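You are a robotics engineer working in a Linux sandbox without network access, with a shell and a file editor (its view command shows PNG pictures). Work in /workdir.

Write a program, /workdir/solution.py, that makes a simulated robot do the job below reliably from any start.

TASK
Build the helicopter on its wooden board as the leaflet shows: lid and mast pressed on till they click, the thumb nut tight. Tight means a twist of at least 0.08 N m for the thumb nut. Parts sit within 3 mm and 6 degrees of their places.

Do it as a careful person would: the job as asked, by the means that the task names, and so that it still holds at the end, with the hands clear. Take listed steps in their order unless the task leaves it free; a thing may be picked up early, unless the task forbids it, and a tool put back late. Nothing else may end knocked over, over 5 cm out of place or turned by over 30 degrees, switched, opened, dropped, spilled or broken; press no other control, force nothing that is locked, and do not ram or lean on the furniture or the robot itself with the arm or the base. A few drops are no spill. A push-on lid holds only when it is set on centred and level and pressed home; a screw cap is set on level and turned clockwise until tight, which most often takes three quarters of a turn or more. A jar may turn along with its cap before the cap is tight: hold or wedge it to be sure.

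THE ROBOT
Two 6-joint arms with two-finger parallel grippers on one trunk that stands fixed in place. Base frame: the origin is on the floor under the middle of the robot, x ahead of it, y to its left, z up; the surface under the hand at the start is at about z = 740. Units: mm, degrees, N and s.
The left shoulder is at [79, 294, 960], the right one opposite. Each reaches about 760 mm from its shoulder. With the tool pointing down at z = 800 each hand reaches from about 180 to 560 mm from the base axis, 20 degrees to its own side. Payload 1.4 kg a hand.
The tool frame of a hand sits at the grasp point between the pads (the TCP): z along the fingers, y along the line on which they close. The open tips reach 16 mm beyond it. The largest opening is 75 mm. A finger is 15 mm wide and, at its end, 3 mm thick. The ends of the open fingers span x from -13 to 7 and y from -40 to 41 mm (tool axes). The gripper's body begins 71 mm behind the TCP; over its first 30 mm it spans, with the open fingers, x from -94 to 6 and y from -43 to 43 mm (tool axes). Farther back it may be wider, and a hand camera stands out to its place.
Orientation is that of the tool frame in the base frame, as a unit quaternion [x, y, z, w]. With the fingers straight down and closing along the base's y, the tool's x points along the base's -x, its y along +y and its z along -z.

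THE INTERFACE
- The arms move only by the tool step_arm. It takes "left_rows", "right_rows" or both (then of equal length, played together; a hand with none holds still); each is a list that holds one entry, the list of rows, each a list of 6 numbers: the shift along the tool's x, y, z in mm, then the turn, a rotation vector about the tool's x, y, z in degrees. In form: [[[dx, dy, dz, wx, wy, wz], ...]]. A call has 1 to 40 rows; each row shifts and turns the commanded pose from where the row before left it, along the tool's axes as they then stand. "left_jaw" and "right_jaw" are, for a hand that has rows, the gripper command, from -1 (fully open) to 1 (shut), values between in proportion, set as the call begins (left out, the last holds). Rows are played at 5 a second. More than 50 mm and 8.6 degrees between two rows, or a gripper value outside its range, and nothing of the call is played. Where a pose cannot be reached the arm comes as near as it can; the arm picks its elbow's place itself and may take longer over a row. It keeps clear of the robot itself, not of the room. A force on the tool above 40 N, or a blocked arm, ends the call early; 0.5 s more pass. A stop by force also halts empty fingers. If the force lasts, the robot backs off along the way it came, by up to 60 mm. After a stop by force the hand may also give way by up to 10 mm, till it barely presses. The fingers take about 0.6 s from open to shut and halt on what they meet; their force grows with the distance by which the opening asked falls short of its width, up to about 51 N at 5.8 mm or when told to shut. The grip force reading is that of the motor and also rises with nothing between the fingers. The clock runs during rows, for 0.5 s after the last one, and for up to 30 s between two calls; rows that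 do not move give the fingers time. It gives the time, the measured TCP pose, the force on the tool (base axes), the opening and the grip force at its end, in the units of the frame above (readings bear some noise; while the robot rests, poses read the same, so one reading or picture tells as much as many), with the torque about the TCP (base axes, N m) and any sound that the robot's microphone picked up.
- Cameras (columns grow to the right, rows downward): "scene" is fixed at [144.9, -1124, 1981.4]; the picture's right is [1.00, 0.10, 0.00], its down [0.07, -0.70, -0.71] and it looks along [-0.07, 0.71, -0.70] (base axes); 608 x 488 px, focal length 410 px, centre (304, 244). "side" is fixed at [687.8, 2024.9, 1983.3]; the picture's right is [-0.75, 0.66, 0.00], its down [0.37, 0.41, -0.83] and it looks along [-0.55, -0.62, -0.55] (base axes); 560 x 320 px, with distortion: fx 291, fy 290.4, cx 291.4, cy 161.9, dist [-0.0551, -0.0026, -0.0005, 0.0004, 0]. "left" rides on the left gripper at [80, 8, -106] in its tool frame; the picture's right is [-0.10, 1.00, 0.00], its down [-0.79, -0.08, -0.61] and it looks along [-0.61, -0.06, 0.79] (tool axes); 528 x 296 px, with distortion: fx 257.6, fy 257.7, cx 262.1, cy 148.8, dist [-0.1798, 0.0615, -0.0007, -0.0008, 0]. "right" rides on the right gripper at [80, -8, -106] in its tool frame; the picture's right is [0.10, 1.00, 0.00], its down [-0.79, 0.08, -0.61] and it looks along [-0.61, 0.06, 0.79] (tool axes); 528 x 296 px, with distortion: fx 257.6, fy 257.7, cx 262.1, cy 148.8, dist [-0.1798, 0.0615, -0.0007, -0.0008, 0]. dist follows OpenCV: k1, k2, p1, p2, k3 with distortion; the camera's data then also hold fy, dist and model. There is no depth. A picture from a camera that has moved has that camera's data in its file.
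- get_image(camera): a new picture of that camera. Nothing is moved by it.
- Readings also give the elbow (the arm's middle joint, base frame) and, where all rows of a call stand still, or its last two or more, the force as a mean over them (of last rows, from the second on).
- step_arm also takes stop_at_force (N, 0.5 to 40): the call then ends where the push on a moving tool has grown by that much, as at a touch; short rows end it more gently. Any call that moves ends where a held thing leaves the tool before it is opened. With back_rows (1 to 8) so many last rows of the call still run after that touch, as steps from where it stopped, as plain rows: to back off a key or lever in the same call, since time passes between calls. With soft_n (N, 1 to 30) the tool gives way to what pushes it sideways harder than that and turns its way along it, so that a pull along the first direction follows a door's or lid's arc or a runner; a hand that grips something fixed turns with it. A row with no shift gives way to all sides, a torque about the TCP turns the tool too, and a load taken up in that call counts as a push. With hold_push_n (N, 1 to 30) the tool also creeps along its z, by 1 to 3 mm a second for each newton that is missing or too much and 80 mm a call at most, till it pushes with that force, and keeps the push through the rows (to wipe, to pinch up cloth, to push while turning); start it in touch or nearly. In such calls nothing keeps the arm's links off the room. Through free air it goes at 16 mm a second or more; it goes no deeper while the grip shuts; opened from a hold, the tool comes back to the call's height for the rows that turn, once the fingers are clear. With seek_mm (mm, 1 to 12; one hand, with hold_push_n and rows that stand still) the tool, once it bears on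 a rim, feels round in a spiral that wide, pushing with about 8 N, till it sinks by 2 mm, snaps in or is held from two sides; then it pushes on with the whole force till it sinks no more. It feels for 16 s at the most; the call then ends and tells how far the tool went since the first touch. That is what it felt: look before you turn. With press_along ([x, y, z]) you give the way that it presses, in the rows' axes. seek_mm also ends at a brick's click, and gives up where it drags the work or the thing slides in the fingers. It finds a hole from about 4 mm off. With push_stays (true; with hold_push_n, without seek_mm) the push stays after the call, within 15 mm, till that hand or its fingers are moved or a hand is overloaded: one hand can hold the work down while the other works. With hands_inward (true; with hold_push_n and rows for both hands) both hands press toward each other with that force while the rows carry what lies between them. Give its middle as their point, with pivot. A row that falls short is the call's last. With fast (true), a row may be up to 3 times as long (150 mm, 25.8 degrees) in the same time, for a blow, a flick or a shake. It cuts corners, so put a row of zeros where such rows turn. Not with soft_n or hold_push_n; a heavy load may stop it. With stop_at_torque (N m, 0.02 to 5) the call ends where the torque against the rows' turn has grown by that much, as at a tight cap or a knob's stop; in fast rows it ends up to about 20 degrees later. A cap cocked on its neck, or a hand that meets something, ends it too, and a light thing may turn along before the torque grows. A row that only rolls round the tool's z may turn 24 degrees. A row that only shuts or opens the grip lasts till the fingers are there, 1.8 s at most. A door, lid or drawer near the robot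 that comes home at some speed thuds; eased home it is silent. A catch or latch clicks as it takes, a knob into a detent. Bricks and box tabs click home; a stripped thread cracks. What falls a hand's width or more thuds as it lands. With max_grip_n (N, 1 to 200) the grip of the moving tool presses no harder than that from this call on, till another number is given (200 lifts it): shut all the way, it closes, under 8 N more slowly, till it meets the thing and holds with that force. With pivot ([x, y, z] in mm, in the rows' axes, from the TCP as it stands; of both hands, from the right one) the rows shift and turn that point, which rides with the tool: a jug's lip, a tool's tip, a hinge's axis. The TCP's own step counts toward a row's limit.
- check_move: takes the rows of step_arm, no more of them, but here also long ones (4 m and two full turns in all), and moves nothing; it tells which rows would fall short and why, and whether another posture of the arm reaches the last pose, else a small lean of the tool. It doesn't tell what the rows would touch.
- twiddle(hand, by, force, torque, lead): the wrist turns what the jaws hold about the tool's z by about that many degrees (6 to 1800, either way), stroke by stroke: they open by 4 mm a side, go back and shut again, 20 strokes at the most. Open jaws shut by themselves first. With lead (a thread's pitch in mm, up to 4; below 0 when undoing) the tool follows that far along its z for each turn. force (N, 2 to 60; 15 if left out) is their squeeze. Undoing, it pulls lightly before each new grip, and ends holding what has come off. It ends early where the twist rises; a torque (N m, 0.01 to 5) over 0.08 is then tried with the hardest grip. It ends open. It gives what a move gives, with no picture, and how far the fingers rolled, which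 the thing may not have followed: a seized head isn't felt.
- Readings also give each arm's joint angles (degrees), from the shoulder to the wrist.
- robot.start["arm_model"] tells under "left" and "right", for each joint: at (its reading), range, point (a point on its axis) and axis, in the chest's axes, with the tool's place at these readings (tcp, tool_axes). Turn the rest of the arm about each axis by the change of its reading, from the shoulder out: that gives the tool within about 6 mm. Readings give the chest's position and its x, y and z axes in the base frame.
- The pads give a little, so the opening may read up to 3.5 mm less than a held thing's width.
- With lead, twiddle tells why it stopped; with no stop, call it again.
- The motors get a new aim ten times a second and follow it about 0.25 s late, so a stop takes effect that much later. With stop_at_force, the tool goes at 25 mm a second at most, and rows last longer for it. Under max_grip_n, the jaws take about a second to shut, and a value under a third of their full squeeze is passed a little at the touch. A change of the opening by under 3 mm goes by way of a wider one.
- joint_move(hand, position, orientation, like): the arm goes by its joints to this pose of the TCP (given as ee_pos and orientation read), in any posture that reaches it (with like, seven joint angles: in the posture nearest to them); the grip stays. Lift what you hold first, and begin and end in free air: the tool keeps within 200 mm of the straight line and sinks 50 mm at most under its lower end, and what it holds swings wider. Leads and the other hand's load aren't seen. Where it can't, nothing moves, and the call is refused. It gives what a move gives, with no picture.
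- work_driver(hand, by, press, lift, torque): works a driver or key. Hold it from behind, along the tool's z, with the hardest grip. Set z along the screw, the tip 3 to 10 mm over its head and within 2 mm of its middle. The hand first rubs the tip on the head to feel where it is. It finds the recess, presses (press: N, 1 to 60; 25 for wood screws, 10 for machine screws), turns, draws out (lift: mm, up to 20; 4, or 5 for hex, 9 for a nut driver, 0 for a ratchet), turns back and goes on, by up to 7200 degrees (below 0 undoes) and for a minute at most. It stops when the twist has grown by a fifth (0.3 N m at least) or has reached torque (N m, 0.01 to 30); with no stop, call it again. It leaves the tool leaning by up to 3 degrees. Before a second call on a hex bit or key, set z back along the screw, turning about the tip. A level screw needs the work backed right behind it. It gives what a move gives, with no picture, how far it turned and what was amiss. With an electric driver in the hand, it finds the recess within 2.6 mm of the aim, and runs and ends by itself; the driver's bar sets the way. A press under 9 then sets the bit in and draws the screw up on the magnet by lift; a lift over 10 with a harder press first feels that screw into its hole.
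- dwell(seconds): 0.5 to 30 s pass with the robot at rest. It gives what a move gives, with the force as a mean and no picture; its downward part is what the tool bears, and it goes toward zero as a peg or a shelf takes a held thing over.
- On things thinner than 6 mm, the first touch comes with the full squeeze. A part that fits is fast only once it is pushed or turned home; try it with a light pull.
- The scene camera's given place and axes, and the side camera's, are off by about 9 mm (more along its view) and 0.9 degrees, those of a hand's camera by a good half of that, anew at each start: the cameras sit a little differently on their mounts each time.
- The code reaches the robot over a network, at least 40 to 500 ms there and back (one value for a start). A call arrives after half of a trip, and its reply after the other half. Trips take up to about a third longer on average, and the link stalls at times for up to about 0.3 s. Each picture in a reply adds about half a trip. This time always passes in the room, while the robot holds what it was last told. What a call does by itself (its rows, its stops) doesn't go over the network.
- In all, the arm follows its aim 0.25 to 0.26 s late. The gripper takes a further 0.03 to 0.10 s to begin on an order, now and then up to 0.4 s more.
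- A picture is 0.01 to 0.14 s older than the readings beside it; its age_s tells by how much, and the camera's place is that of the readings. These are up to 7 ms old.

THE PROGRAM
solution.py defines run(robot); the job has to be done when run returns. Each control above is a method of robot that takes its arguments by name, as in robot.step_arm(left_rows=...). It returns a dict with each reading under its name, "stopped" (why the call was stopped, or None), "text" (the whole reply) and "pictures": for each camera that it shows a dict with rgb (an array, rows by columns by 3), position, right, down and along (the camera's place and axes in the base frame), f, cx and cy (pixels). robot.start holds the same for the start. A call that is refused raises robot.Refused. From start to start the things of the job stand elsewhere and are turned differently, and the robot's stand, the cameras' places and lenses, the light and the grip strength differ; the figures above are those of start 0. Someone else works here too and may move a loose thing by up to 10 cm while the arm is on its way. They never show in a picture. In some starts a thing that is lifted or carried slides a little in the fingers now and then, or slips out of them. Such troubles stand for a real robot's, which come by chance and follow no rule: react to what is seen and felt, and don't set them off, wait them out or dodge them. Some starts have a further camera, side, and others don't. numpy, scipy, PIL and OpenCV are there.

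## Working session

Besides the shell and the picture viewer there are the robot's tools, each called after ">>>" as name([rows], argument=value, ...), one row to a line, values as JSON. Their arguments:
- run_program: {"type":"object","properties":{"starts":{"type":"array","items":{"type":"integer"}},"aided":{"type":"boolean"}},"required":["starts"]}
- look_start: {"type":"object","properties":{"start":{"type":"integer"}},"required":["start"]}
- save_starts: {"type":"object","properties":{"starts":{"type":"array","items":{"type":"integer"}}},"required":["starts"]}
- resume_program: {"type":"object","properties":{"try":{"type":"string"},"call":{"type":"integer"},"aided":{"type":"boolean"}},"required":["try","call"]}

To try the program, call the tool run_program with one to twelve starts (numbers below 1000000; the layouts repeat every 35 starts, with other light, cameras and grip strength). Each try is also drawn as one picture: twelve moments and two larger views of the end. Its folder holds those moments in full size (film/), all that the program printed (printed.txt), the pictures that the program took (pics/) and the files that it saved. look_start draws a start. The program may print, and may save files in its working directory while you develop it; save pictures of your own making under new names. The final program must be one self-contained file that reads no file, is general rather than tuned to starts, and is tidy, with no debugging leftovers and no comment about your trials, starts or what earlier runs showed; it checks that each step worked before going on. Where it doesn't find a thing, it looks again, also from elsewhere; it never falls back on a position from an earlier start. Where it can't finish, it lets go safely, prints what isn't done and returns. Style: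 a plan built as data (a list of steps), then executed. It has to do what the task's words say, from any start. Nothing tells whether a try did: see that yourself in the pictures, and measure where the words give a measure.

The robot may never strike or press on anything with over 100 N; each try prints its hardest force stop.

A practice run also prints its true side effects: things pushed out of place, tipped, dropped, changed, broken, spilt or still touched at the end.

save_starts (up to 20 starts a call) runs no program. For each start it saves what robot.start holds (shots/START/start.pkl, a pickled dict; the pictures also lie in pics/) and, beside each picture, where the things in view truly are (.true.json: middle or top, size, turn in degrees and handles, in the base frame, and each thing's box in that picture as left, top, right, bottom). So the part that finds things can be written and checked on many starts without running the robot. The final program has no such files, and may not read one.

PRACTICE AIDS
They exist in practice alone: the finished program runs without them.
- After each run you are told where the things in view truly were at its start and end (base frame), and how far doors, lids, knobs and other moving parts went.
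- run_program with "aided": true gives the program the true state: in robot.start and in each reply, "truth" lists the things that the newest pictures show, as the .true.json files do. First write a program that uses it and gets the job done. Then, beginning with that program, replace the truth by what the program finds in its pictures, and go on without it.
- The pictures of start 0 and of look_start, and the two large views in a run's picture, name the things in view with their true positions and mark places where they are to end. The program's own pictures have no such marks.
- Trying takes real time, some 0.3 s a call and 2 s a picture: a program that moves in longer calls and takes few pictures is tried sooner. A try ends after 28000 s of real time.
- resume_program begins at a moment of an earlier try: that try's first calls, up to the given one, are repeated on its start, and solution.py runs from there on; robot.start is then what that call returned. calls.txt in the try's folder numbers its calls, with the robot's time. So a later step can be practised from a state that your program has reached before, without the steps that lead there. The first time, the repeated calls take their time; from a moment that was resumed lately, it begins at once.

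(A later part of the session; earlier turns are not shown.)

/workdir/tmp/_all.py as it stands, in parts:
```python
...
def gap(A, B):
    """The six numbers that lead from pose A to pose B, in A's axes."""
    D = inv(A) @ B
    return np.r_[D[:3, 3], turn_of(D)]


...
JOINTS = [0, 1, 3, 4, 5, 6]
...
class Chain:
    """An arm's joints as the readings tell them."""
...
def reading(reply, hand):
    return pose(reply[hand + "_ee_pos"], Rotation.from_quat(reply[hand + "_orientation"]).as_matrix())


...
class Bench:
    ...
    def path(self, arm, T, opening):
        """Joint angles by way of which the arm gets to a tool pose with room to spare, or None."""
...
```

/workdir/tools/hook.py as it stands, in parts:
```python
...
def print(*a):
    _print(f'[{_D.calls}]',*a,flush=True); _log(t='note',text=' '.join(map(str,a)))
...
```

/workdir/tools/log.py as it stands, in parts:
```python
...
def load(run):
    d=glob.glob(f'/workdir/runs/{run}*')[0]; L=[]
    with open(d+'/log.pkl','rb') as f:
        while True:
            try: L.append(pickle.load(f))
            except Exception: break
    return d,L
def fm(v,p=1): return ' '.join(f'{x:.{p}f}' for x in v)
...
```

```bash
cd /workdir && cat > tmp/jr2.py <<'E'
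import sys; sys.path.insert(0,'tools')
from log import *
d,L=load(sys.argv[1]); h=sys.argv[2]
C=[e for e in L if e['t']=='call' and h+'_rows' in e['k']]
ch=Chain(pickle.load(open(d+'/state0.pkl','rb'))['start'],h)
for a,b in zip(C,C[1:]):
    if int(sys.argv[3])<=b['call']<=int(sys.argv[4]):
        A,B=reading(a['r'],h),reading(b['r'],h); rows=np.array(b['k'][h+'_rows'][0]); s=rows.sum(0)
        qa,qb=(np.array(e['r'][h+'_joint angles'])[JOINTS] for e in (a,b))
        print(b['call'],len(rows),f"dt{b['clock']-a['clock']:.1f}",'sent',fm(A[:3,:3]@s[:3]),'|',fm(A[:3,:3]@s[3:],2),' got',fm(B[:3,3]-A[:3,3]),'|',fm(A[:3,:3]@gap(A,B)[3:],1),' dqc',fm((b['aims'][h]-a['aims'][h])[:4],2),' dq',fm((qb-qa)[:4]),'F',fm(b['r'][h+'_ft_force']))
print(C[60]['r']['text'][:600])
E
python tmp/jr2.py 008_start29 left 231 275
```

```text
231 2 dt1.7 sent -0.5 -0.7 -1.3 | -0.18 0.14 0.06  got -0.9 -0.4 -0.8 | 0.1 0.1 0.1  dqc 0.03 -0.04 0.41 -0.39  dq 0.0 0.0 0.2 0.0 F 0.3 0.8 0.7
232 2 dt0.9 sent -0.5 0.4 -0.3 | -0.17 0.12 0.04  got 0.0 0.1 -0.1 | 0.1 0.1 -0.1  dqc -0.09 -0.21 0.49 -0.26  dq 0.0 0.0 0.0 0.0 F 1.2 0.8 0.6
233 2 dt1.0 sent -0.5 0.4 -0.2 | -0.24 0.08 0.10  got -1.1 1.1 -3.4 | -0.2 0.5 0.1  dqc -0.09 -0.36 0.77 -0.49  dq -0.2 0.0 0.9 -0.5 F 2.7 -1.7 -0.6
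234 2 dt1.0 sent 0.3 -0.6 2.2 | -0.13 -0.29 0.02  got 0.1 0.0 1.4 | -0.2 -0.3 0.3  dqc 0.04 -0.32 0.16 -0.19  dq 0.0 -0.7 1.1 -0.9 F 5.7 -2.6 -0.4
235 2 dt1.1 sent 0.4 -0.6 1.2 | 0.03 -0.06 -0.16  got 0.4 -1.1 2.0 | -0.1 -0.1 -0.1  dqc 0.06 0.25 -0.76 0.53  dq 0.1 0.1 -0.6 0.4 F -1.8 1.5 0.4
238 2 dt1.7 sent 0.8 -0.8 0.4 | 0.05 -0.14 -0.13  got 1.9 -1.4 3.1 | -0.2 -0.4 -0.1  dqc 0.07 0.33 -0.70 0.31  dq 0.0 0.1 -0.9 0.2 F -5.2 2.1 -0.5
239 2 dt1.0 sent -1.4 1.2 -1.7 | 0.13 0.21 -0.08  got -3.2 2.3 -5.8 | 0.3 0.5 0.1  dqc -0.05 -0.26 0.82 -0.25  dq 0.0 -0.3 1.8 -0.7 F 5.5 -2.5 -0.3
240 2 dt1.0 sent 1.0 -0.5 2.4 | -0.11 -0.16 -0.16  got 1.4 -1.3 3.4 | -0.1 -0.3 -0.3  dqc -0.02 0.24 -0.95 0.60  dq 0.1 0.1 -0.8 0.4 F -2.1 0.6 -1.4
243 2 dt1.7 sent 0.3 -0.9 -0.1 | -0.06 0.04 0.08  got 2.0 -1.3 2.1 | -0.2 -0.4 -0.1  dqc 0.06 0.21 -0.35 0.07  dq 0.0 0.4 -1.3 0.5 F -4.7 2.6 -1.4
244 2 dt0.9 sent -1.8 1.1 -1.5 | 0.05 0.37 0.07  got -2.0 1.1 -1.7 | 0.3 0.7 -0.0  dqc -0.06 -0.29 0.86 -0.24  dq 0.0 0.1 0.1 0.4 F -0.2 -1.2 -0.1
245 2 dt1.0 sent -0.4 0.3 -0.4 | -0.19 -0.09 0.08  got -1.8 1.4 -3.8 | -0.1 0.1 -0.0  dqc -0.05 -0.50 1.07 -0.77  dq -0.1 -1.0 2.8 -1.7 F 5.8 -2.7 0.2
246 2 dt0.9 sent 1.1 -0.8 2.3 | -0.14 -0.15 0.10  got 2.7 -1.7 5.7 | -0.3 -0.6 0.1  dqc 0.00 0.15 -0.76 0.36  dq 0.0 0.3 -1.9 0.9 F -5.2 1.8 -1.1
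247 2 dt1.0 sent -0.8 0.5 -1.7 | 0.04 0.25 0.06  got -1.5 1.6 -3.2 | 0.3 0.4 0.1  dqc -0.02 -0.03 0.42 -0.17  dq 0.0 0.0 0.8 -0.2 F 2.1 -0.8 -0.2
248 2 dt1.0 sent 0.3 -0.7 0.5 | -0.14 -0.07 -0.03  got 0.3 -0.9 1.4 | -0.2 -0.2 -0.2  dqc 0.02 0.02 -0.12 -0.03  dq 0.0 0.0 -0.3 0.0 F -2.3 1.9 -2.3
249 2 dt0.9 sent 0.1 -0.0 -0.4 | -0.02 0.08 0.11  got 0.0 0.0 0.1 | 0.0 0.0 0.0  dqc -0.01 0.08 -0.04 -0.02  dq 0.0 0.0 0.0 0.0 F -2.6 2.6 -0.1
252 2 dt1.8 sent 0.2 -0.9 -2.5 | -0.04 0.05 0.12  got -0.6 0.0 -4.9 | -0.1 0.4 0.4  dqc 0.07 0.19 0.23 -0.48  dq 0.0 -0.2 1.3 -1.1 F 5.1 -2.1 -0.6
253 2 dt0.9 sent -0.0 0.0 -2.5 | -0.01 -0.00 0.00  got 0.6 -0.5 -1.1 | -0.1 -0.3 -0.1  dqc 0.00 -0.01 0.59 -0.59  dq 0.0 0.0 0.5 -0.6 F 0.3 -0.5 -0.9
254 2 dt1.0 sent -0.0 0.0 -2.5 | -0.00 -0.00 0.00  got -0.2 0.6 -1.4 | -0.0 0.0 0.2  dqc 0.00 -0.01 0.58 -0.58  dq 0.0 0.0 0.2 -0.2 F 1.8 -0.3 0.5
255 2 dt0.9 sent -0.0 0.0 -2.5 | -0.00 -0.00 0.00  got 0.0 -0.6 -4.0 | 0.0 0.0 0.0  dqc 0.00 0.00 0.56 -0.57  dq 0.0 0.0 1.0 -1.0 F 2.6 -0.8 0.1
256 2 dt1.0 sent -0.0 0.0 -2.5 | -0.01 -0.00 0.00  got 0.0 0.4 -1.8 | 0.0 0.0 0.0  dqc 0.00 0.01 0.54 -0.56  dq 0.0 0.0 0.4 -0.4 F 2.2 -1.2 0.1
257 6 dt1.8 sent -0.1 0.1 -9.0 | -0.00 -0.00 0.00  got 0.4 0.5 -4.1 | 0.0 0.0 0.1  dqc 0.01 0.09 1.87 -1.97  dq -0.1 0.0 0.9 -0.9 F 1.6 -2.1 0.0
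258 7 dt1.9 sent 0.5 -0.4 22.0 | -0.00 -0.00 0.00  got 2.1 -2.1 22.8 | -0.1 -0.1 -0.2  dqc -0.02 0.02 -5.04 5.03  dq 0.1 1.1 -7.2 5.9 F -5.6 2.1 -1.1
259 2 dt1.0 sent -2.5 1.7 -6.4 | 0.09 0.09 -0.10  got -3.7 3.1 -9.4 | 0.3 0.7 0.1  dqc -0.02 -0.91 3.10 -2.01  dq -0.1 -1.0 3.8 -2.1 F 6.3 -2.1 0.9
260 2 dt0.9 sent 1.3 -1.3 2.2 | -0.18 -0.41 -0.12  got 1.9 -1.9 4.9 | -0.3 -0.5 0.0  dqc 0.06 -0.02 -0.38 -0.02  dq 0.1 0.2 -1.3 0.6 F 5.3 -2.6 1.3
261 2 dt1.0 sent -0.2 0.2 -1.3 | 0.06 -0.08 -0.15  got -1.0 0.8 -2.8 | 0.2 0.1 -0.2  dqc 0.01 -0.08 0.42 -0.30  dq 0.0 0.0 0.6 -0.3 F 0.4 -0.6 -0.7
262 2 dt0.9 sent 0.6 -0.4 0.7 | -0.06 -0.15 -0.01  got 0.3 -0.4 0.4 | -0.1 -0.1 -0.1  dqc 0.02 0.03 -0.20 0.00  dq 0.0 -0.1 0.1 -0.1 F 3.8 -2.6 -0.5
263 2 dt1.0 sent 0.4 -0.2 0.4 | -0.01 -0.09 0.03  got -0.1 -0.5 0.2 | 0.0 0.0 0.0  dqc 0.00 0.02 -0.12 0.01  dq 0.0 0.0 -0.1 0.0 F 0.7 0.2 -1.7
264 2 dt1.1 sent 0.5 0.2 0.3 | -0.01 -0.09 0.03  got -0.1 0.4 -0.4 | -0.1 -0.3 -0.1  dqc -0.03 -0.02 -0.02 -0.04  dq 0.0 -0.6 1.3 -0.9 F 7.7 -3.6 0.0
265 2 dt0.9 sent 0.6 -0.1 0.6 | 0.07 0.11 0.10  got 2.2 -2.0 3.8 | -0.2 -0.4 -0.1  dqc -0.01 0.38 -0.86 0.57  dq 0.1 0.6 -1.9 0.8 F -6.5 3.2 -1.7
268 2 dt1.8 sent -1.0 0.9 -2.4 | 0.02 0.43 0.10  got -1.9 1.8 -4.5 | 0.2 0.6 0.3  dqc -0.10 0.09 0.34 -0.07  dq -0.1 -0.1 1.1 -0.4 F -4.1 1.9 -1.4
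269 2 dt0.9 sent 0.0 -0.1 1.6 | -0.18 -0.06 -0.05  got 0.9 -0.4 2.3 | -0.1 -0.3 -0.0  dqc -0.04 -0.17 -0.00 0.06  dq 0.0 -0.1 -0.4 0.2 F 4.3 -2.4 -0.6
270 2 dt1.0 sent -0.6 0.3 -0.0 | -0.11 0.12 -0.03  got -1.1 0.8 -1.5 | 0.1 0.4 -0.0  dqc -0.04 -0.15 0.30 -0.08  dq 0.0 0.0 0.4 0.0 F 5.1 -2.1 0.1
271 2 dt0.9 sent 0.2 -0.3 1.0 | -0.18 -0.16 -0.02  got 0.1 0.0 0.1 | 0.0 0.0 0.0  dqc -0.01 -0.26 0.31 -0.28  dq 0.0 0.0 0.0 0.0 F 2.9 -1.9 -0.7
272 2 dt1.0 sent 0.1 -0.3 0.9 | -0.18 -0.16 -0.01  got -0.8 0.4 0.8 | -0.3 -0.3 -0.0  dqc -0.01 -0.28 0.37 -0.32  dq -0.1 -0.7 1.1 -0.7 F -0.4 -0.5 -1.6
273 2 dt0.9 sent 0.8 -0.5 0.3 | -0.00 0.01 0.01  got 2.3 -1.3 3.1 | -0.3 -0.5 0.0  dqc 0.01 0.36 -0.74 0.38  dq 0.0 0.1 -0.8 0.1 F -4.4 1.8 -1.1
274 2 dt1.0 sent -0.9 0.4 -1.8 | 0.24 0.35 -0.01  got 0.1 -0.7 -1.4 | 0.2 0.3 -0.1  dqc 0.02 0.29 -0.22 0.35  dq 0.1 0.6 -0.7 0.4 F -5.9 2.6 -2.0
clock: 134.1
left_ee_pos: [519.6, 28.3, 822.7]
left_orientation: [0.705, 0.673, -0.153, 0.164]
left_ft_force: [2.6, -2.0, 0.6]
left_moment: [-0.01, -0.02, 0.02]
left_gripper_width: 45.2
left_grasp_force: 53.5
left_joint angles: [27.6, 59.8, 0.0, 50.5, 56.7, 67.4, -62.4]
left_elbow: [280.0, 184.8, 1093.1]
right_ee_pos: [379.6, 41.5, 855.1]
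right_orientation: [0.051, 0.888, 0.033, 0.456]
right_ft_force: [-0.3, 0.3, 0.1]
right_moment: [-0.02, 0.01, -0.04]
right_gripper_width: 75.0
right_grasp_force: 0.1
right_joint angles: [57.9, 28.2, 0.0, 111.1, 3.6, 133.2, 49.4]
right_elbow: [136.9, -177.1, 11
```

```bash
cd /workdir; ls; wc -l src/*.py tools/*.py; ls runs | tail -20
```

```text
old
pics
runs
shots
solution.py
src
start0
tmp
tools
  101 src/a_geom.py
  128 src/b_shape.py
  181 src/c_vision.py
  147 src/d_parts.py
   84 src/e_kin.py
  157 src/f_world.py
  116 src/g_arm.py
  152 src/h_bench.py
  176 src/i_route.py
   28 src/j_find.py
  197 src/k_skills.py
   46 src/l_main.py
   50 tools/base.py
   11 tools/build.py
   27 tools/dev.py
   55 tools/fake.py
   89 tools/hook.py
   17 tools/lay.py
   39 tools/log.py
   27 tools/mklay.py
   17 tools/mont.py
 1845 total
002_start1
004_start0
005_start0
006_start29
006_start3
006_start5
006_start9
007_start5
007_start9
008_start29
008_start9
```

```bash
cd /workdir; cat src/a_geom.py src/e_kin.py src/g_arm.py
```

```text
import collections
import copy
import functools
import itertools

import cv2
import numpy as np
from scipy.spatial import ConvexHull
from scipy.spatial.transform import Rotation

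# ---------------------------------------------------------------- geometry

DOWN = np.diag([-1.0, 1.0, -1.0])
X, Y, UP = np.eye(3)
TABLE = 740.0


def turn(vec):
    """Rotation matrix of a rotation vector in degrees."""
    return cv2.Rodrigues(np.radians(np.asarray(vec, float)))[0]


def turn_of(R):
    """Rotation vector in degrees of a rotation matrix."""
    return np.degrees(Rotation.from_matrix(R[:3, :3]).as_rotvec())


def pose(p=(0, 0, 0), R=None):
    T = np.eye(4)
    T[:3, 3] = p
    if R is not None:
        T[:3, :3] = R
    return T


def flat(x, y, z, yaw=0.0):
    return pose((x, y, z), turn((0, 0, yaw)))


def inv(T):
    return pose(-T[:3, :3].T @ T[:3, 3], T[:3, :3].T)


def apply(T, P):
    return np.asarray(P, float) @ T[:3, :3].T + T[:3, 3]


def step_of(d):
    """Pose of a shift and a turn, six numbers in mm and degrees."""
    return pose(d[:3], turn(d[3:]))


def gap(A, B):
    """The six numbers that lead from pose A to pose B, in A's axes."""
    D = inv(A) @ B
    return np.r_[D[:3, 3], turn_of(D)]


def carry(T):
    """Turns a small step of a frame into that of the frame which rides on it at T."""
    back = T[:3, :3].T
    return np.block([[back, back @ np.radians(np.cross(np.eye(3), T[:3, 3])).T], [np.zeros((3, 3)), back]])


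def shifted(T, d):
    return pose(T[:3, 3] + d, T[:3, :3])


def raised(T, height):
    return shifted(T, height * UP)


def backed(T, distance):
    return shifted(T, -distance * T[:3, 2])


def blend(A, B, s):
    return pose(A[:3, 3] + s * (B[:3, 3] - A[:3, 3]), A[:3, :3] @ turn(s * gap(A, B)[3:]))


def yaw_of(T):
    return np.degrees(np.arctan2(T[1, 0] - T[0, 1], T[0, 0] + T[1, 1]))


def tilt_of(T):
    return np.degrees(np.arccos(np.clip(T[2, 2], -1, 1)))


def wrap(angle, period=360.0):
    return (angle + period / 2) % period - period / 2


def unit(v):
    v = np.asarray(v, float)
    return v / np.maximum(np.linalg.norm(v, axis=-1, keepdims=True), 1e-12)


def norm(v):
    return float(np.linalg.norm(v))


# ---------------------------------------------------------------- kinematics

JOINTS = [0, 1, 3, 4, 5, 6]
SQUARE = np.array([0.0, 0.0, 90.0, 90.0, 90.0, 0.0])
STIFFNESS = np.array([400.0, 360.0, 500.0, 17.0, 17.0, 17.0])  # N m per radian


class Chain:
    """An arm's joints as the readings tell them."""

    def __init__(self, start, hand):
        model = start["arm_model"][hand]
        chest = pose(start["chest position"], np.array(start["chest axes"]).T)
        self.zero = np.array(model["at"])[JOINTS]
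        self.low, self.high = np.array(model["range"])[JOINTS].T
        self.low[2] = 14.0  # the arm is straight here
        self.point = apply(chest, np.array(model["point"])[JOINTS])
        self.axis = unit(np.array(model["axis"])[JOINTS] @ chest[:3, :3].T)
        self.tool = chest @ pose(model["tcp"], Rotation.from_matrix(np.array(model["tool_axes"]).T).as_matrix())
        self.tool, (self.point, self.axis) = self.forward(SQUARE), self.joints(SQUARE)
        self.zero = SQUARE
        self.wrist = np.r_[self.point[5, :2], self.point[4, 2]]
        self.wrist_in_tool = apply(inv(self.tool), self.wrist)
        ends = [*self.point[1:4], self.wrist]
        self.links = [Shape([], [rod(42, a - 25 * unit(b - a), b + 25 * unit(b - a), n=8)], skin=25.0) for a, b in zip(ends, ends[1:])]
        self.column = Shape([], [drum(55, TABLE, self.point[1, 2] + 45, *self.point[0, :2], n=8)], skin=25.0)

    def moves(self, q):
        """How each link has moved from where it is at the zero angles."""
        out = [np.eye(4)]
        for point, axis, angle in zip(self.point, self.axis, q - self.zero):
            R = turn(axis * angle)
            out.append(out[-1] @ pose(point - R @ point, R))
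        return np.array(out[1:])

    def forward(self, q):
        return self.moves(q)[-1] @ self.tool

    def joints(self, q):
        M = self.moves(q)
        return np.einsum("nij,nj->ni", M[:, :3, :3], self.point) + M[:, :3, 3], np.einsum("nij,nj->ni", M[:, :3, :3], self.axis)

    def jacobian(self, q):
        """The tool's step, in its own axes, for a degree of each joint."""
        T, (points, axes) = self.forward(q), self.joints(q)
        return np.c_[np.radians(np.cross(axes, T[:3, 3] - points)) @ T[:3, :3], axes @ T[:3, :3]].T

    def torques(self, q, point, force):
        """What a force at a point does to each joint, in N m."""
        points, axes = self.joints(q)
        return (np.cross(point - points, force) * axes).sum(1) / 1000

    def weight(self, q):
        """The torque of the arm's own weight on each joint."""
        P, A = self.joints(q)
        places = np.array([P[0], (P[1] + P[2]) / 2, (P[2] + P[3]) / 2, P[4], P[5], apply(self.forward(q), (-43, 0, -90))])
        masses = np.triu(np.ones((6, 6))) * (0, 1.2, 1.0, 0.4, 0.4, 0.7)
        return (np.cross(masses @ places - masses.sum(1)[:, None] * P, -9.81 * UP) * A).sum(1) / 1000

    def inverse(self, T):
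        """Joint angles, elbow up, for a tool pose or a stack of them; not a number where the arm is too short."""
        P, A = self.point, self.axis
        x, y, z = np.moveaxis(T[..., :3, :3] @ self.wrist_in_tool + T[..., :3, 3] - P[0], -1, 0)
        swing = np.arctan2(y, x)
        R = T[..., :3, :3] @ self.tool[:3, :3].T
        cos, sin = np.cos(swing)[..., None], np.sin(swing)[..., None]
        out, across = cos * R[..., 0, :] + sin * R[..., 1, :], cos * R[..., 1, :] - sin * R[..., 0, :]
        side, roll = np.arcsin(np.clip(-across[..., 2], -1, 1)), np.arctan2(across[..., 0], across[..., 1])
        pitch = np.arctan2(out[..., 2], R[..., 2, 2])
        upper, fore, hand = (v[2] + 1j * v[0] for v in (P[2] - P[1], P[3] - P[2], self.wrist - P[3]))
        span = z + P[0, 2] - P[1, 2] + 1j * (np.hypot(x, y) + P[0, 0] - P[1, 0]) - hand * np.exp(1j * pitch)
        a, b, c = abs(upper), abs(fore), np.abs(span)
        with np.errstate(invalid="ignore"):
            shoulder = np.angle(span / upper) - np.arccos((a * a + c * c - b * b) / (2 * a * c))
            elbow = np.arccos((c * c - a * a - b * b) / (2 * a * b)) - np.angle(fore / upper)
        turns = [swing * A[0, 2], shoulder, elbow, pitch - shoulder - elbow, side * A[4, 0], roll * A[5, 2]]
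        return SQUARE + wrap(np.degrees(np.stack(turns, -1)))

    def margin(self, q):
        """Degrees left to the nearest end of a joint's travel, or to where the arm's posture would flip."""
        low, high = np.maximum(self.low, (-100, -50, 0, -180, 15, -180)), np.minimum(self.high, (100, 180, 180, 180, 165, 180))
        return np.nan_to_num(np.minimum(q - low, high - q).min(-1), nan=-90)


# ---------------------------------------------------------------- arms


class Trouble(Exception):
    """Something did not go as planned."""


def reading(reply, hand):
    return pose(reply[hand + "_ee_pos"], Rotation.from_quat(reply[hand + "_orientation"]).as_matrix())


def camera_pose(picture):
    return pose(picture["position"], Rotation.from_matrix(np.c_[picture["right"], picture["down"], picture["along"]]).as_matrix())


class Arm:
    """An arm with its gripper and camera. It is commanded by joint angles, and aims at true poses."""

    def __init__(self, robot, room, hand):
        start = robot.start
        self.robot, self.hand, self.chain = robot, hand, Chain(start, hand)
        self.aim = self.chain.inverse(reading(start, hand))
        self.tool = Tool(room, self.chain, self.aim)
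        self.mount = inv(reading(start, hand)) @ camera_pose(start["pictures"][hand])
        self.camera = Frame(self.tool, self.mount, (3.5, 3.5, 6, 0.5, 0.5, 0.5))
        self.view = View(start["pictures"][hand], self.camera.T)
        self.opening, self.load, self.width, self.heard = start[hand + "_gripper_width"], None, 0.0, ""
        self.outward = np.sign(self.chain.point[0, 1])
        self.home = pose((250, 440 * self.outward, 1010), turn((0, 0, 35 * self.outward)) @ DOWN)

    @property
    def q(self):
        return self.tool.q

    def read(self, T):
        q = self.chain.inverse(T)
        if not np.isnan(q).any():
            self.tool.read(q)

    def picture(self):
        picture = self.robot.get_image(camera=self.hand)["pictures"][self.hand]
        self.read(camera_pose(picture) @ inv(self.mount))
        self.view = View(picture, self.camera.T)
        return self.view

    def play(self, rows, opening=None, **options):
        if opening is not None:
            options[self.hand + "_jaw"] = float(np.clip(1 - 2 * opening / WIDEST, -1, 1))
        for first in range(0, len(rows), 40):
            reply = self.robot.step_arm(**{self.hand + "_rows": [rows[first:first + 40]]}, **options)
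            self.read(reading(reply, self.hand))
            self.opening, self.force = reply[self.hand + "_gripper_width"], np.array(reply[self.hand + "_ft_force"])
            self.heard += " ".join(str(value) for key, value in reply.items() if "sound" in key)
            if reply["stopped"]:
                self.aim = self.q
                raise Trouble(f"the {self.hand} arm was stopped: {reply['stopped']}")

    def steer(self, path, pace=1.0, rest=1, **options):
        """Leads the command through joint angles, easing into and out of each."""
        poses, here = [self.chain.forward(self.aim)], self.aim
        for there in path:
            if not self.chain.margin(there) > -3:
                raise Trouble(f"the {self.hand} arm cannot reach")
            line = [self.chain.forward(here + s * (there - here)) for s in np.linspace(0, 1, 7)]
            steps = np.array([gap(A, B) for A, B in zip(line, line[1:])]).reshape(6, 2, 3)
            count = int(np.ceil(max((6 * np.linalg.norm(steps, axis=2) / (42, 7.5)).max(), np.abs(there - here).max() / 8, 0.01) / pace))
            speeds = np.r_[0.3, 0.7, np.ones(count - 2), 0.7, 0.3] if count > 1 else np.ones(1)
            poses += [self.chain.forward(here + s * (there - here)) for s in np.cumsum(speeds) / speeds.sum()]
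            here = there
        self.aim = here
        self.play([gap(A, B).tolist() for A, B in zip(poses, poses[1:])] + [[0.0] * 6] * rest, **options)

    def glide(self, T, pace=0.4, **options):
        """Moves the tool in a straight line, with the command as far off the readings as it is now."""
        start, trim, miss = self.tool.T, self.aim - self.q, gap(self.tool.T, T)
        count = int(max(norm(miss[:3]) / 40, norm(miss[3:]) / 15)) + 1
        self.steer([self.tool.readings_for(blend(start, T, (k + 1) / count)) + trim for k in range(count)], pace, **options)

    def settle(self, T, within=0.6, point=PAD):
        """Glides to a pose, then nudges the command until the readings put a point of the tool there."""
        for attempt in range(7):
            miss = gap(self.tool.T @ pose(point), T @ pose(point))
            if norm(miss[:3]) < within and norm(miss[3:]) < within:
                return
            self.glide(T if attempt == 0 else blend(self.tool.T, T, 0.7))

    def bearing(self, point, force):
        """How far the joints must be commanded past where they stand, to push at a point with a force."""
        return np.degrees(self.chain.torques(self.q, point, force) / STIFFNESS)

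    def jaws(self, opening, force=200):
        self.play([[0.0] * 6] * 4, opening, max_grip_n=force)

    def links(self, q):
        shift = self.tool.parent.T @ inv(self.tool.foot)
        return list(zip(self.chain.links, shift @ self.chain.moves(q)[1:4]))

    def bodies(self):
        """All that moves with the arm, as it stands."""
        return gripper(self.tool.T, self.opening) + self.links(self.q) + ([(self.load.shape, self.load.T)] if self.load else [])

    def strain(self, T):
        """A cost for each of a stack of tool poses, which grows toward the ends of the joints' travel."""
        margin = self.chain.margin(self.tool.readings_for(T))
        return np.where(margin > 5, (np.maximum(24 - margin, 0) / 12) ** 2, np.inf)

    def room_at(self, T, opening, obstacles, load=(), reach=20.0):
        """How much room the arm has, up to the reach, with its tool at a pose. The load is in the tool's frame."""
        q = self.tool.readings_for(T)
        if not self.chain.margin(q) > 0:
            return -1.0
        hand, links = gripper(T, opening) + [(shape, T @ local) for shape, local in load], self.links(q)
        reach = min(reach, *(apply(P, shape.corners)[:, 2].min() - TABLE for shape, P in hand))
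        return clearance(hand, [links[0], (self.chain.column, np.eye(4))], clearance(hand + links, obstacles, reach)) if reach > 0 else -1.0
```

```bash
cd /workdir; cat src/b_shape.py src/c_vision.py
```

```text
# ---------------------------------------------------------------- shapes


def rect(w, d, z, x=0.0, y=0.0):
    return np.array([(x + a * w / 2, y + b * d / 2, z) for a, b in ((1, 1), (-1, 1), (-1, -1), (1, -1))])


def ring(r, z, x=0.0, y=0.0, n=24):
    a = np.arange(n) * 2 * np.pi / n
    r = r * (1 + 3.3 / n ** 2)
    return np.c_[x + r * np.cos(a), y + r * np.sin(a), np.full(n, float(z))]


def box(w, d, z0, z1, x=0.0, y=0.0):
    return np.vstack([rect(w, d, z0, x, y), rect(w, d, z1, x, y)])


def drum(r, z0, z1, x=0.0, y=0.0, n=24):
    return np.vstack([ring(r, z0, x, y, n), ring(r, z1, x, y, n)])


def rod(r, a, b, n=16):
    a, b = np.array(a, float), np.array(b, float)
    z = unit(b - a)
    x = unit(np.cross((0.0, 1.0, 0.0), z))
    return apply(pose(a, np.c_[x, np.cross(z, x), z]), drum(r, 0, norm(b - a), n=n))


def sliced(line, spacing):
    """Evenly spread points along the line between two points."""
    a, b = line
    count = max(1, round(norm(b - a) / spacing))
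    return a + np.outer((np.arange(count) + 0.5) / count, b - a)


class Solid:
    """A convex piece: its planes, and its edges with the two faces that meet there."""

    def __init__(self, points):
        points = np.array(points, float)
        hull = ConvexHull(points)
        self.points = points[hull.vertices]
        self.planes = hull.equations[np.unique(hull.equations.round(4) + 0.0, axis=0, return_index=True)[1]]
        self.low, self.high = points.min(0), points.max(0)
        self.middle = (self.low + self.high) / 2
        self.radius = np.linalg.norm(self.points - self.middle, axis=1).max()
        normals, self.edges = hull.equations[:, :3], []
        for i, (corners, others) in enumerate(zip(hull.simplices, hull.neighbors)):
            for k, j in enumerate(others):
                if j > i and normals[i] @ normals[j] < 0.9999:
                    self.edges.append((points[np.delete(corners, k)], normals[i], normals[j]))

    def distance(self, P, reach):
        """About how far the nearest of the points lies from this piece; below zero inside."""
        outside = np.maximum(self.low - P, P - self.high).max(1)
        near = outside < reach
        if not near.any():
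            return reach
        return np.maximum((P[near] @ self.planes[:, :3].T + self.planes[:, 3]).max(1), outside[near]).min()

    def hides(self, eye, P, grow):
        """Which of the points lie behind this piece, as seen from the eye."""
        D = P - eye
        near = passes(eye, D, self.middle, self.radius + 2 * max(grow, 0))
        if near.any():
            rate = D[near] @ self.planes[:, :3].T
            rate[np.abs(rate) < 1e-9] = 1e-9
            t = (grow - self.planes[:, 3] - self.planes[:, :3] @ eye) / rate
            near[near] = np.where(rate < 0, t, 0).max(1, initial=0) < np.where(rate > 0, t, 1).min(1, initial=1)
        return near


def passes(eye, D, middle, radius):
    """Which of the lines of sight pass through a ball."""
    along = np.clip(D @ (middle - eye) / (D * D).sum(1), 0, 1)
    return np.linalg.norm(eye + along[:, None] * D - middle, axis=1) < radius


class Shape:
    """Convex pieces whose edges show in pictures, plain ones whose edges don't, further outlines, and drawn lines."""

    def __init__(self, solids, plain=(), outlines=(), drawn=(), spacing=1.5, skin=3.0):
        self.solids = [Solid(s) for s in solids]
        edges = [(*e, 0) for s in self.solids for e in s.edges]
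        self.solids += [Solid(s) for s in plain]
        for thin, lines in enumerate((outlines, drawn)):
            for line, facing in lines:
                pieces = zip(line, np.roll(line, -1, 0)) if len(line) > 2 else [line]
                edges += [(piece, facing, facing, thin) for piece in pieces]
        rows = [np.zeros((0, 14))]
        for (a, b), m, n, thin in edges:
            P = sliced((a, b), spacing)
            rows.append(np.c_[P, np.tile(np.r_[unit(b - a), m, n, norm(b - a) / len(P), thin], (len(P), 1))])
        rows = np.vstack(rows)
        self.P, self.tangent, self.face_a, self.face_b = (rows[:, k:k + 3] for k in (0, 3, 6, 9))
        self.length, self.thin = rows[:, 12], rows[:, 13] > 0
        bend = (self.face_a * self.face_b).sum(1)
        self.sharp = (bend < 0.85) | (bend > 0.9999)
        self.corners = np.vstack([s.points for s in self.solids])
        P = np.vstack([self.corners] + [sliced(e[0], skin) for s in self.solids for e in s.edges])
        self.skin = P[np.unique(P // skin, axis=0, return_index=True)[1]]
        self.low, self.high = P.min(0), P.max(0)
        self.middle = (self.low + self.high) / 2
        self.radius = np.linalg.norm(P - self.middle, axis=1).max()

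    def distance(self, P, reach):
        P = P[np.maximum(self.low - P, P - self.high).max(1) < reach]
        return min(reach, *(s.distance(P, reach) for s in self.solids)) if len(P) else reach

    def hides(self, eye, P, grow):
        out = np.zeros(len(P), bool)
        if passes(eye, P - eye, self.middle, self.radius + 5).any():
            for solid in self.solids:
                out |= solid.hides(eye, P, grow)
        return out


def clearance(bodies, others, reach=20.0):
    """The least distance, up to the reach, between two lists of (shape, pose)."""
    for (a, A), (b, B) in itertools.product(bodies, others):
        if norm(apply(A, a.middle) - apply(B, b.middle)) < a.radius + b.radius + reach:
            D = inv(B) @ A
            reach = max(min(b.distance(apply(D, a.skin), reach), a.distance(apply(inv(D), b.skin), reach)), -1)
            if reach < 0:
                break
    return reach


# ---------------------------------------------------------------- vision


class View:
    """A picture with its camera's lens and pose."""

    def __init__(self, picture, T):
        self.T = T
        self.rgb = np.asarray(picture["rgb"], np.float32)
        self.size = np.array(self.rgb.shape[1::-1])
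        self.f = np.array([picture["f"], picture.get("fy", picture["f"])])
        self.centre = np.array([picture["cx"], picture["cy"]]) - 0.5
        self.dist = np.array(picture.get("dist", np.zeros(5)), float)
        smooth = cv2.GaussianBlur(np.sqrt(self.rgb + 12) * 22, (0, 0), 0.6)
        self.slope = [cv2.Sobel(smooth, cv2.CV_32F, *d, scale=1 / 8) for d in ((1, 0), (0, 1))]
        self.grain = max(0.5, float(np.percentile(np.linalg.norm(self.slope[0], axis=2), 30)))
        self.maps = {}

    def pixels(self, C):
        """Pixels of points in the camera's frame."""
        x, y = np.moveaxis(C[..., :2] / np.maximum(C[..., 2:], 1e-3), -1, 0)
        k1, k2, p1, p2, k3 = self.dist
        r = x * x + y * y
        s = np.minimum(r, 2.2)
        k = 1 + s * (k1 + s * (k2 + s * k3))
        u = x * k + 2 * p1 * x * y + p2 * (s + 2 * x * x)
        v = y * k + 2 * p2 * x * y + p1 * (s + 2 * y * y)
        return np.where((r < 4)[..., None], np.stack([u, v], -1) * self.f + self.centre, -1e4)

    def project(self, P):
        return self.pixels(apply(inv(self.T), P))

    def inside(self, uv, margin=2.0):
        return ((uv > margin) & (uv < self.size - 1 - margin)).all(-1)

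    def rays(self, uv):
        K = np.array([[self.f[0], 0, self.centre[0]], [0, self.f[1], self.centre[1]], [0, 0, 1]])
        stop = (cv2.TERM_CRITERIA_COUNT, 20, 0)
        xy = cv2.undistortPointsIter(np.reshape(uv, (-1, 1, 2)).astype(float), K, self.dist, None, None, stop)[:, 0]
        return unit(np.c_[xy, np.ones(len(xy))]) @ self.T[:3, :3].T

    def on_plane(self, uv, z):
        D = self.rays(uv)
        return self.T[:3, 3] + D * ((z - self.T[2, 3]) / np.minimum(D[:, 2], -1e-3))[:, None]

    def hidden(self, P, screens):
        """Which of the points lie behind any of the screens, each a shape, its pose and a margin round it."""
        out = np.zeros(len(P), bool)
        for shape, T, grow in screens:
            back = inv(T)
            out |= shape.hides(apply(back, self.T[:3, 3]), apply(back, P), grow)
        return out

    def edge_map(self, reach):
        """For eight directions, how clearly an edge runs within that many pixels of each pixel."""
        if reach not in self.maps:
            if reach == 0:
                layers = []
                for a in np.arange(8) * np.pi / 8:
                    across = np.linalg.norm(self.slope[0] * np.cos(a) + self.slope[1] * np.sin(a), axis=2)
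                    along = np.linalg.norm(self.slope[1] * np.cos(a) - self.slope[0] * np.sin(a), axis=2)
                    kernel = cv2.warpAffine(np.pad(np.ones((5, 1), np.float32), ((1, 1), (3, 3))),
                                            cv2.getRotationMatrix2D((3, 3), -np.degrees(a), 1), (7, 7))
                    m = np.maximum(cv2.filter2D(across - along, -1, kernel / kernel.sum()) - 0.5 * self.grain, 0)
                    peak = m / np.maximum(cv2.dilate(m, np.ones((3, 3))), 1e-3)
                    layers.append(m / (m + 3 * self.grain) * peak ** 2)
            else:
                disc = cv2.getStructuringElement(cv2.MORPH_ELLIPSE, (2 * reach + 1,) * 2)
                layers = [cv2.GaussianBlur(cv2.dilate(m, disc), (0, 0), 0.6 * reach) for m in self.edge_map(0)]
            self.maps[reach] = np.array(layers, np.float32)
        return self.maps[reach]


class Edges:
    """The points on a shape's edges that a view shows, and how they move with the shape."""

    def __init__(self, view, shape, T, screens=(), most=400, margin=2.0):
        to_camera = inv(view.T) @ T
        sight = unit(inv(to_camera)[:3, 3] - shape.P)
        a, b = (shape.face_a * sight).sum(1), (shape.face_b * sight).sum(1)
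        index = np.flatnonzero((a * b < 0) | (shape.sharp & (np.maximum(a, b) > 0.05)))
        index = index[view.inside(view.pixels(apply(to_camera, shape.P[index])), margin)]
        C = apply(to_camera, shape.P[index])
        run = (view.pixels(C + 0.1 * shape.tangent[index] @ to_camera[:3, :3].T) - view.pixels(C)) / 0.1
        covered = np.cumsum(np.linalg.norm(run, axis=1) * shape.length[index])
        keep = np.diff(covered // max(1.5, covered.max(initial=0) / most), prepend=-1) > 0
        keep[keep] = ~view.hidden(apply(T, shape.P[index[keep]]), [(shape, T, -0.15), *screens])
        self.view, self.P, self.thin = view, shape.P[index[keep]], shape.thin[index[keep]]
        self.normal = unit(run[keep])[:, ::-1] * (1, -1)
        self.put(T)

    def put(self, T):
        """Works out the pixels for a pose of the shape, and their change with a step in its own axes."""
        to_camera = inv(self.view.T) @ T
        C = apply(to_camera, self.P)
        self.uv = self.view.pixels(C)
        moved = np.stack([self.view.pixels(C + 0.01 * e) - self.uv for e in to_camera[:3, :3].T], -1) / 0.01
        self.slope = np.concatenate([moved, np.radians(np.cross(self.P[:, None], moved))], -1)

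    def scores(self, uv, reach):
        """Mean edge strength at the points, for a stack of places that they may have."""
        layer = np.round(np.arctan2(self.normal[:, 1], self.normal[:, 0]) * 8 / np.pi).astype(int) % 8
        u, v = np.moveaxis(np.clip(uv + 0.5, 0, self.view.size - 1).astype(np.int32), -1, 0)
        return self.view.edge_map(reach)[layer, v, u].mean(-1)

    def measure(self, reach):
        """Finds the three clearest edges across each point; keeps where they lie and how clear they are."""
        s = np.arange(-reach - 1.5, reach + 1.6, 0.5)
        tangent = self.normal[:, ::-1] * (1, -1)
        at = (self.uv[:, None, None] + s[None, :, None, None] * self.normal[:, None, None]
              + np.array([-1.2, 0, 1.2])[None, None, :, None] * tangent[:, None, None]).astype(np.float32)
        at = at.reshape(len(self.P), -1, 2)
        gx, gy = (cv2.remap(g, at, None, cv2.INTER_CUBIC).reshape(len(self.P), len(s), 3, 3).mean(2) for g in self.view.slope)
        nx, ny = self.normal[:, 0, None, None], self.normal[:, 1, None, None]
        across = gx * nx + gy * ny
        groove = np.maximum(across[:, 4:] - across[:, :-4], 0).sum(2) * 0.4
        m = np.where(self.thin[:, None], groove, np.linalg.norm(across[:, 2:-2], axis=2))
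        along, s = np.linalg.norm(gy * nx - gx * ny, axis=2)[:, 2:-2], s[2:-2]
        left, mid, right = m[:, :-2], m[:, 1:-1], m[:, 2:]
        clear = np.maximum(mid - along[:, 1:-1] - 0.7 * self.view.grain, 0) * ((mid > left) & (mid >= right))
        offset = s[1:-1] + 0.25 * (right - left) / np.maximum(2 * mid - left - right, 1e-6)
        best = np.argsort(-clear / (1 + (s[1:-1] / reach) ** 2), axis=1)[:, :3]
        clear = np.take_along_axis(clear, best, 1)
        self.clear = clear / (clear + 3 * self.view.grain)
        self.found = (self.uv * self.normal).sum(1)[:, None] + np.clip(np.take_along_axis(offset, best, 1), -reach, reach)

    def residuals(self, width):
        r = self.found - (self.uv * self.normal).sum(1)[:, None]
        w = self.clear / (1 + (r / width) ** 2) ** 2
        pick = np.arange(len(r)), w.argmax(1)
        return r[pick], w[pick]


def search(view, shape, T, doubt, screens=()):
    """The pose within the doubt (a covariance) at which the shape's edges fit the picture best."""
    edges = Edges(view, shape, T, screens, most=160, margin=-5)
    if len(edges.P) < 6:
        return T
    values, vectors = np.linalg.eigh(doubt)
    root = vectors * np.sqrt(np.maximum(values, 0))
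    J = edges.slope @ root
    across = np.einsum("ni,nij->nj", edges.normal, J)
    pixels = across.T @ across / len(J)
    volume = np.sqrt(np.linalg.det(np.eye(6) + pixels / 1.5))
    if volume < 1.5:
        return T
    rng = np.random.default_rng(0)
    Z = np.vstack([np.zeros(6), 1.3 * rng.normal(size=(int(np.clip(40 * volume, 300, 12000)), 6))])
    for reach, keep in ((3, 60), (2, 30), (1, 12), (1, 4), (0, 1))[2 if volume < 12 else 0:]:
        uv = edges.uv.astype(np.float32) + (Z @ J.reshape(-1, 6).T).astype(np.float32).reshape(len(Z), -1, 2)
        Z = Z[np.argsort(0.004 * (Z * Z).sum(1) - edges.scores(uv, reach))[:keep]]
        if keep > 1:
            scatter = np.linalg.cholesky(np.linalg.inv(4 * np.eye(6) + pixels / (0.55 * reach) ** 2))
            Z = np.vstack([Z, np.repeat(Z, 720 // keep, 0) + rng.normal(size=(720 // keep * keep, 6)) @ scatter.T])
    return T @ step_of(root @ Z[0])


class Fit:
    """Where a picture puts a shape, how well it matches there, and what that tells about the expected pose."""

    def __init__(self, view, shape, expected, doubt, screens=(), start=None):
        self.T = search(view, shape, expected, doubt, screens) if start is None else start
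        self.info, self.pull, self.match, self.seen = np.zeros((6, 6)), np.zeros(6), 0.0, 0
        for reach in (2.5, 2.0, 1.5):
            edges = Edges(view, shape, self.T, screens)
            if len(edges.P) < 6:
                return
            edges.measure(reach)
            for width in np.linspace(0.7 * reach, 0.45 * reach, 3):
                r, w = edges.residuals(width)
                w = 3.0 * w * min(1, 14 / max(w.sum(), 1))
                J = np.einsum("ni,nij->nj", edges.normal, edges.slope)
                self.info = J.T @ (J * w[:, None])
                self.pull = J.T @ (w * r) + self.info @ gap(expected, self.T)
                step = doubt @ np.linalg.solve(np.eye(6) + self.info @ doubt, self.pull)
                self.T = expected @ step_of(step)
                edges.put(self.T)
        self.match, self.seen = edges.residuals(1.0)[1].mean(), len(edges.P)
        self.surprise = step @ np.linalg.solve(doubt + 1e-6 * np.eye(6), step)
```

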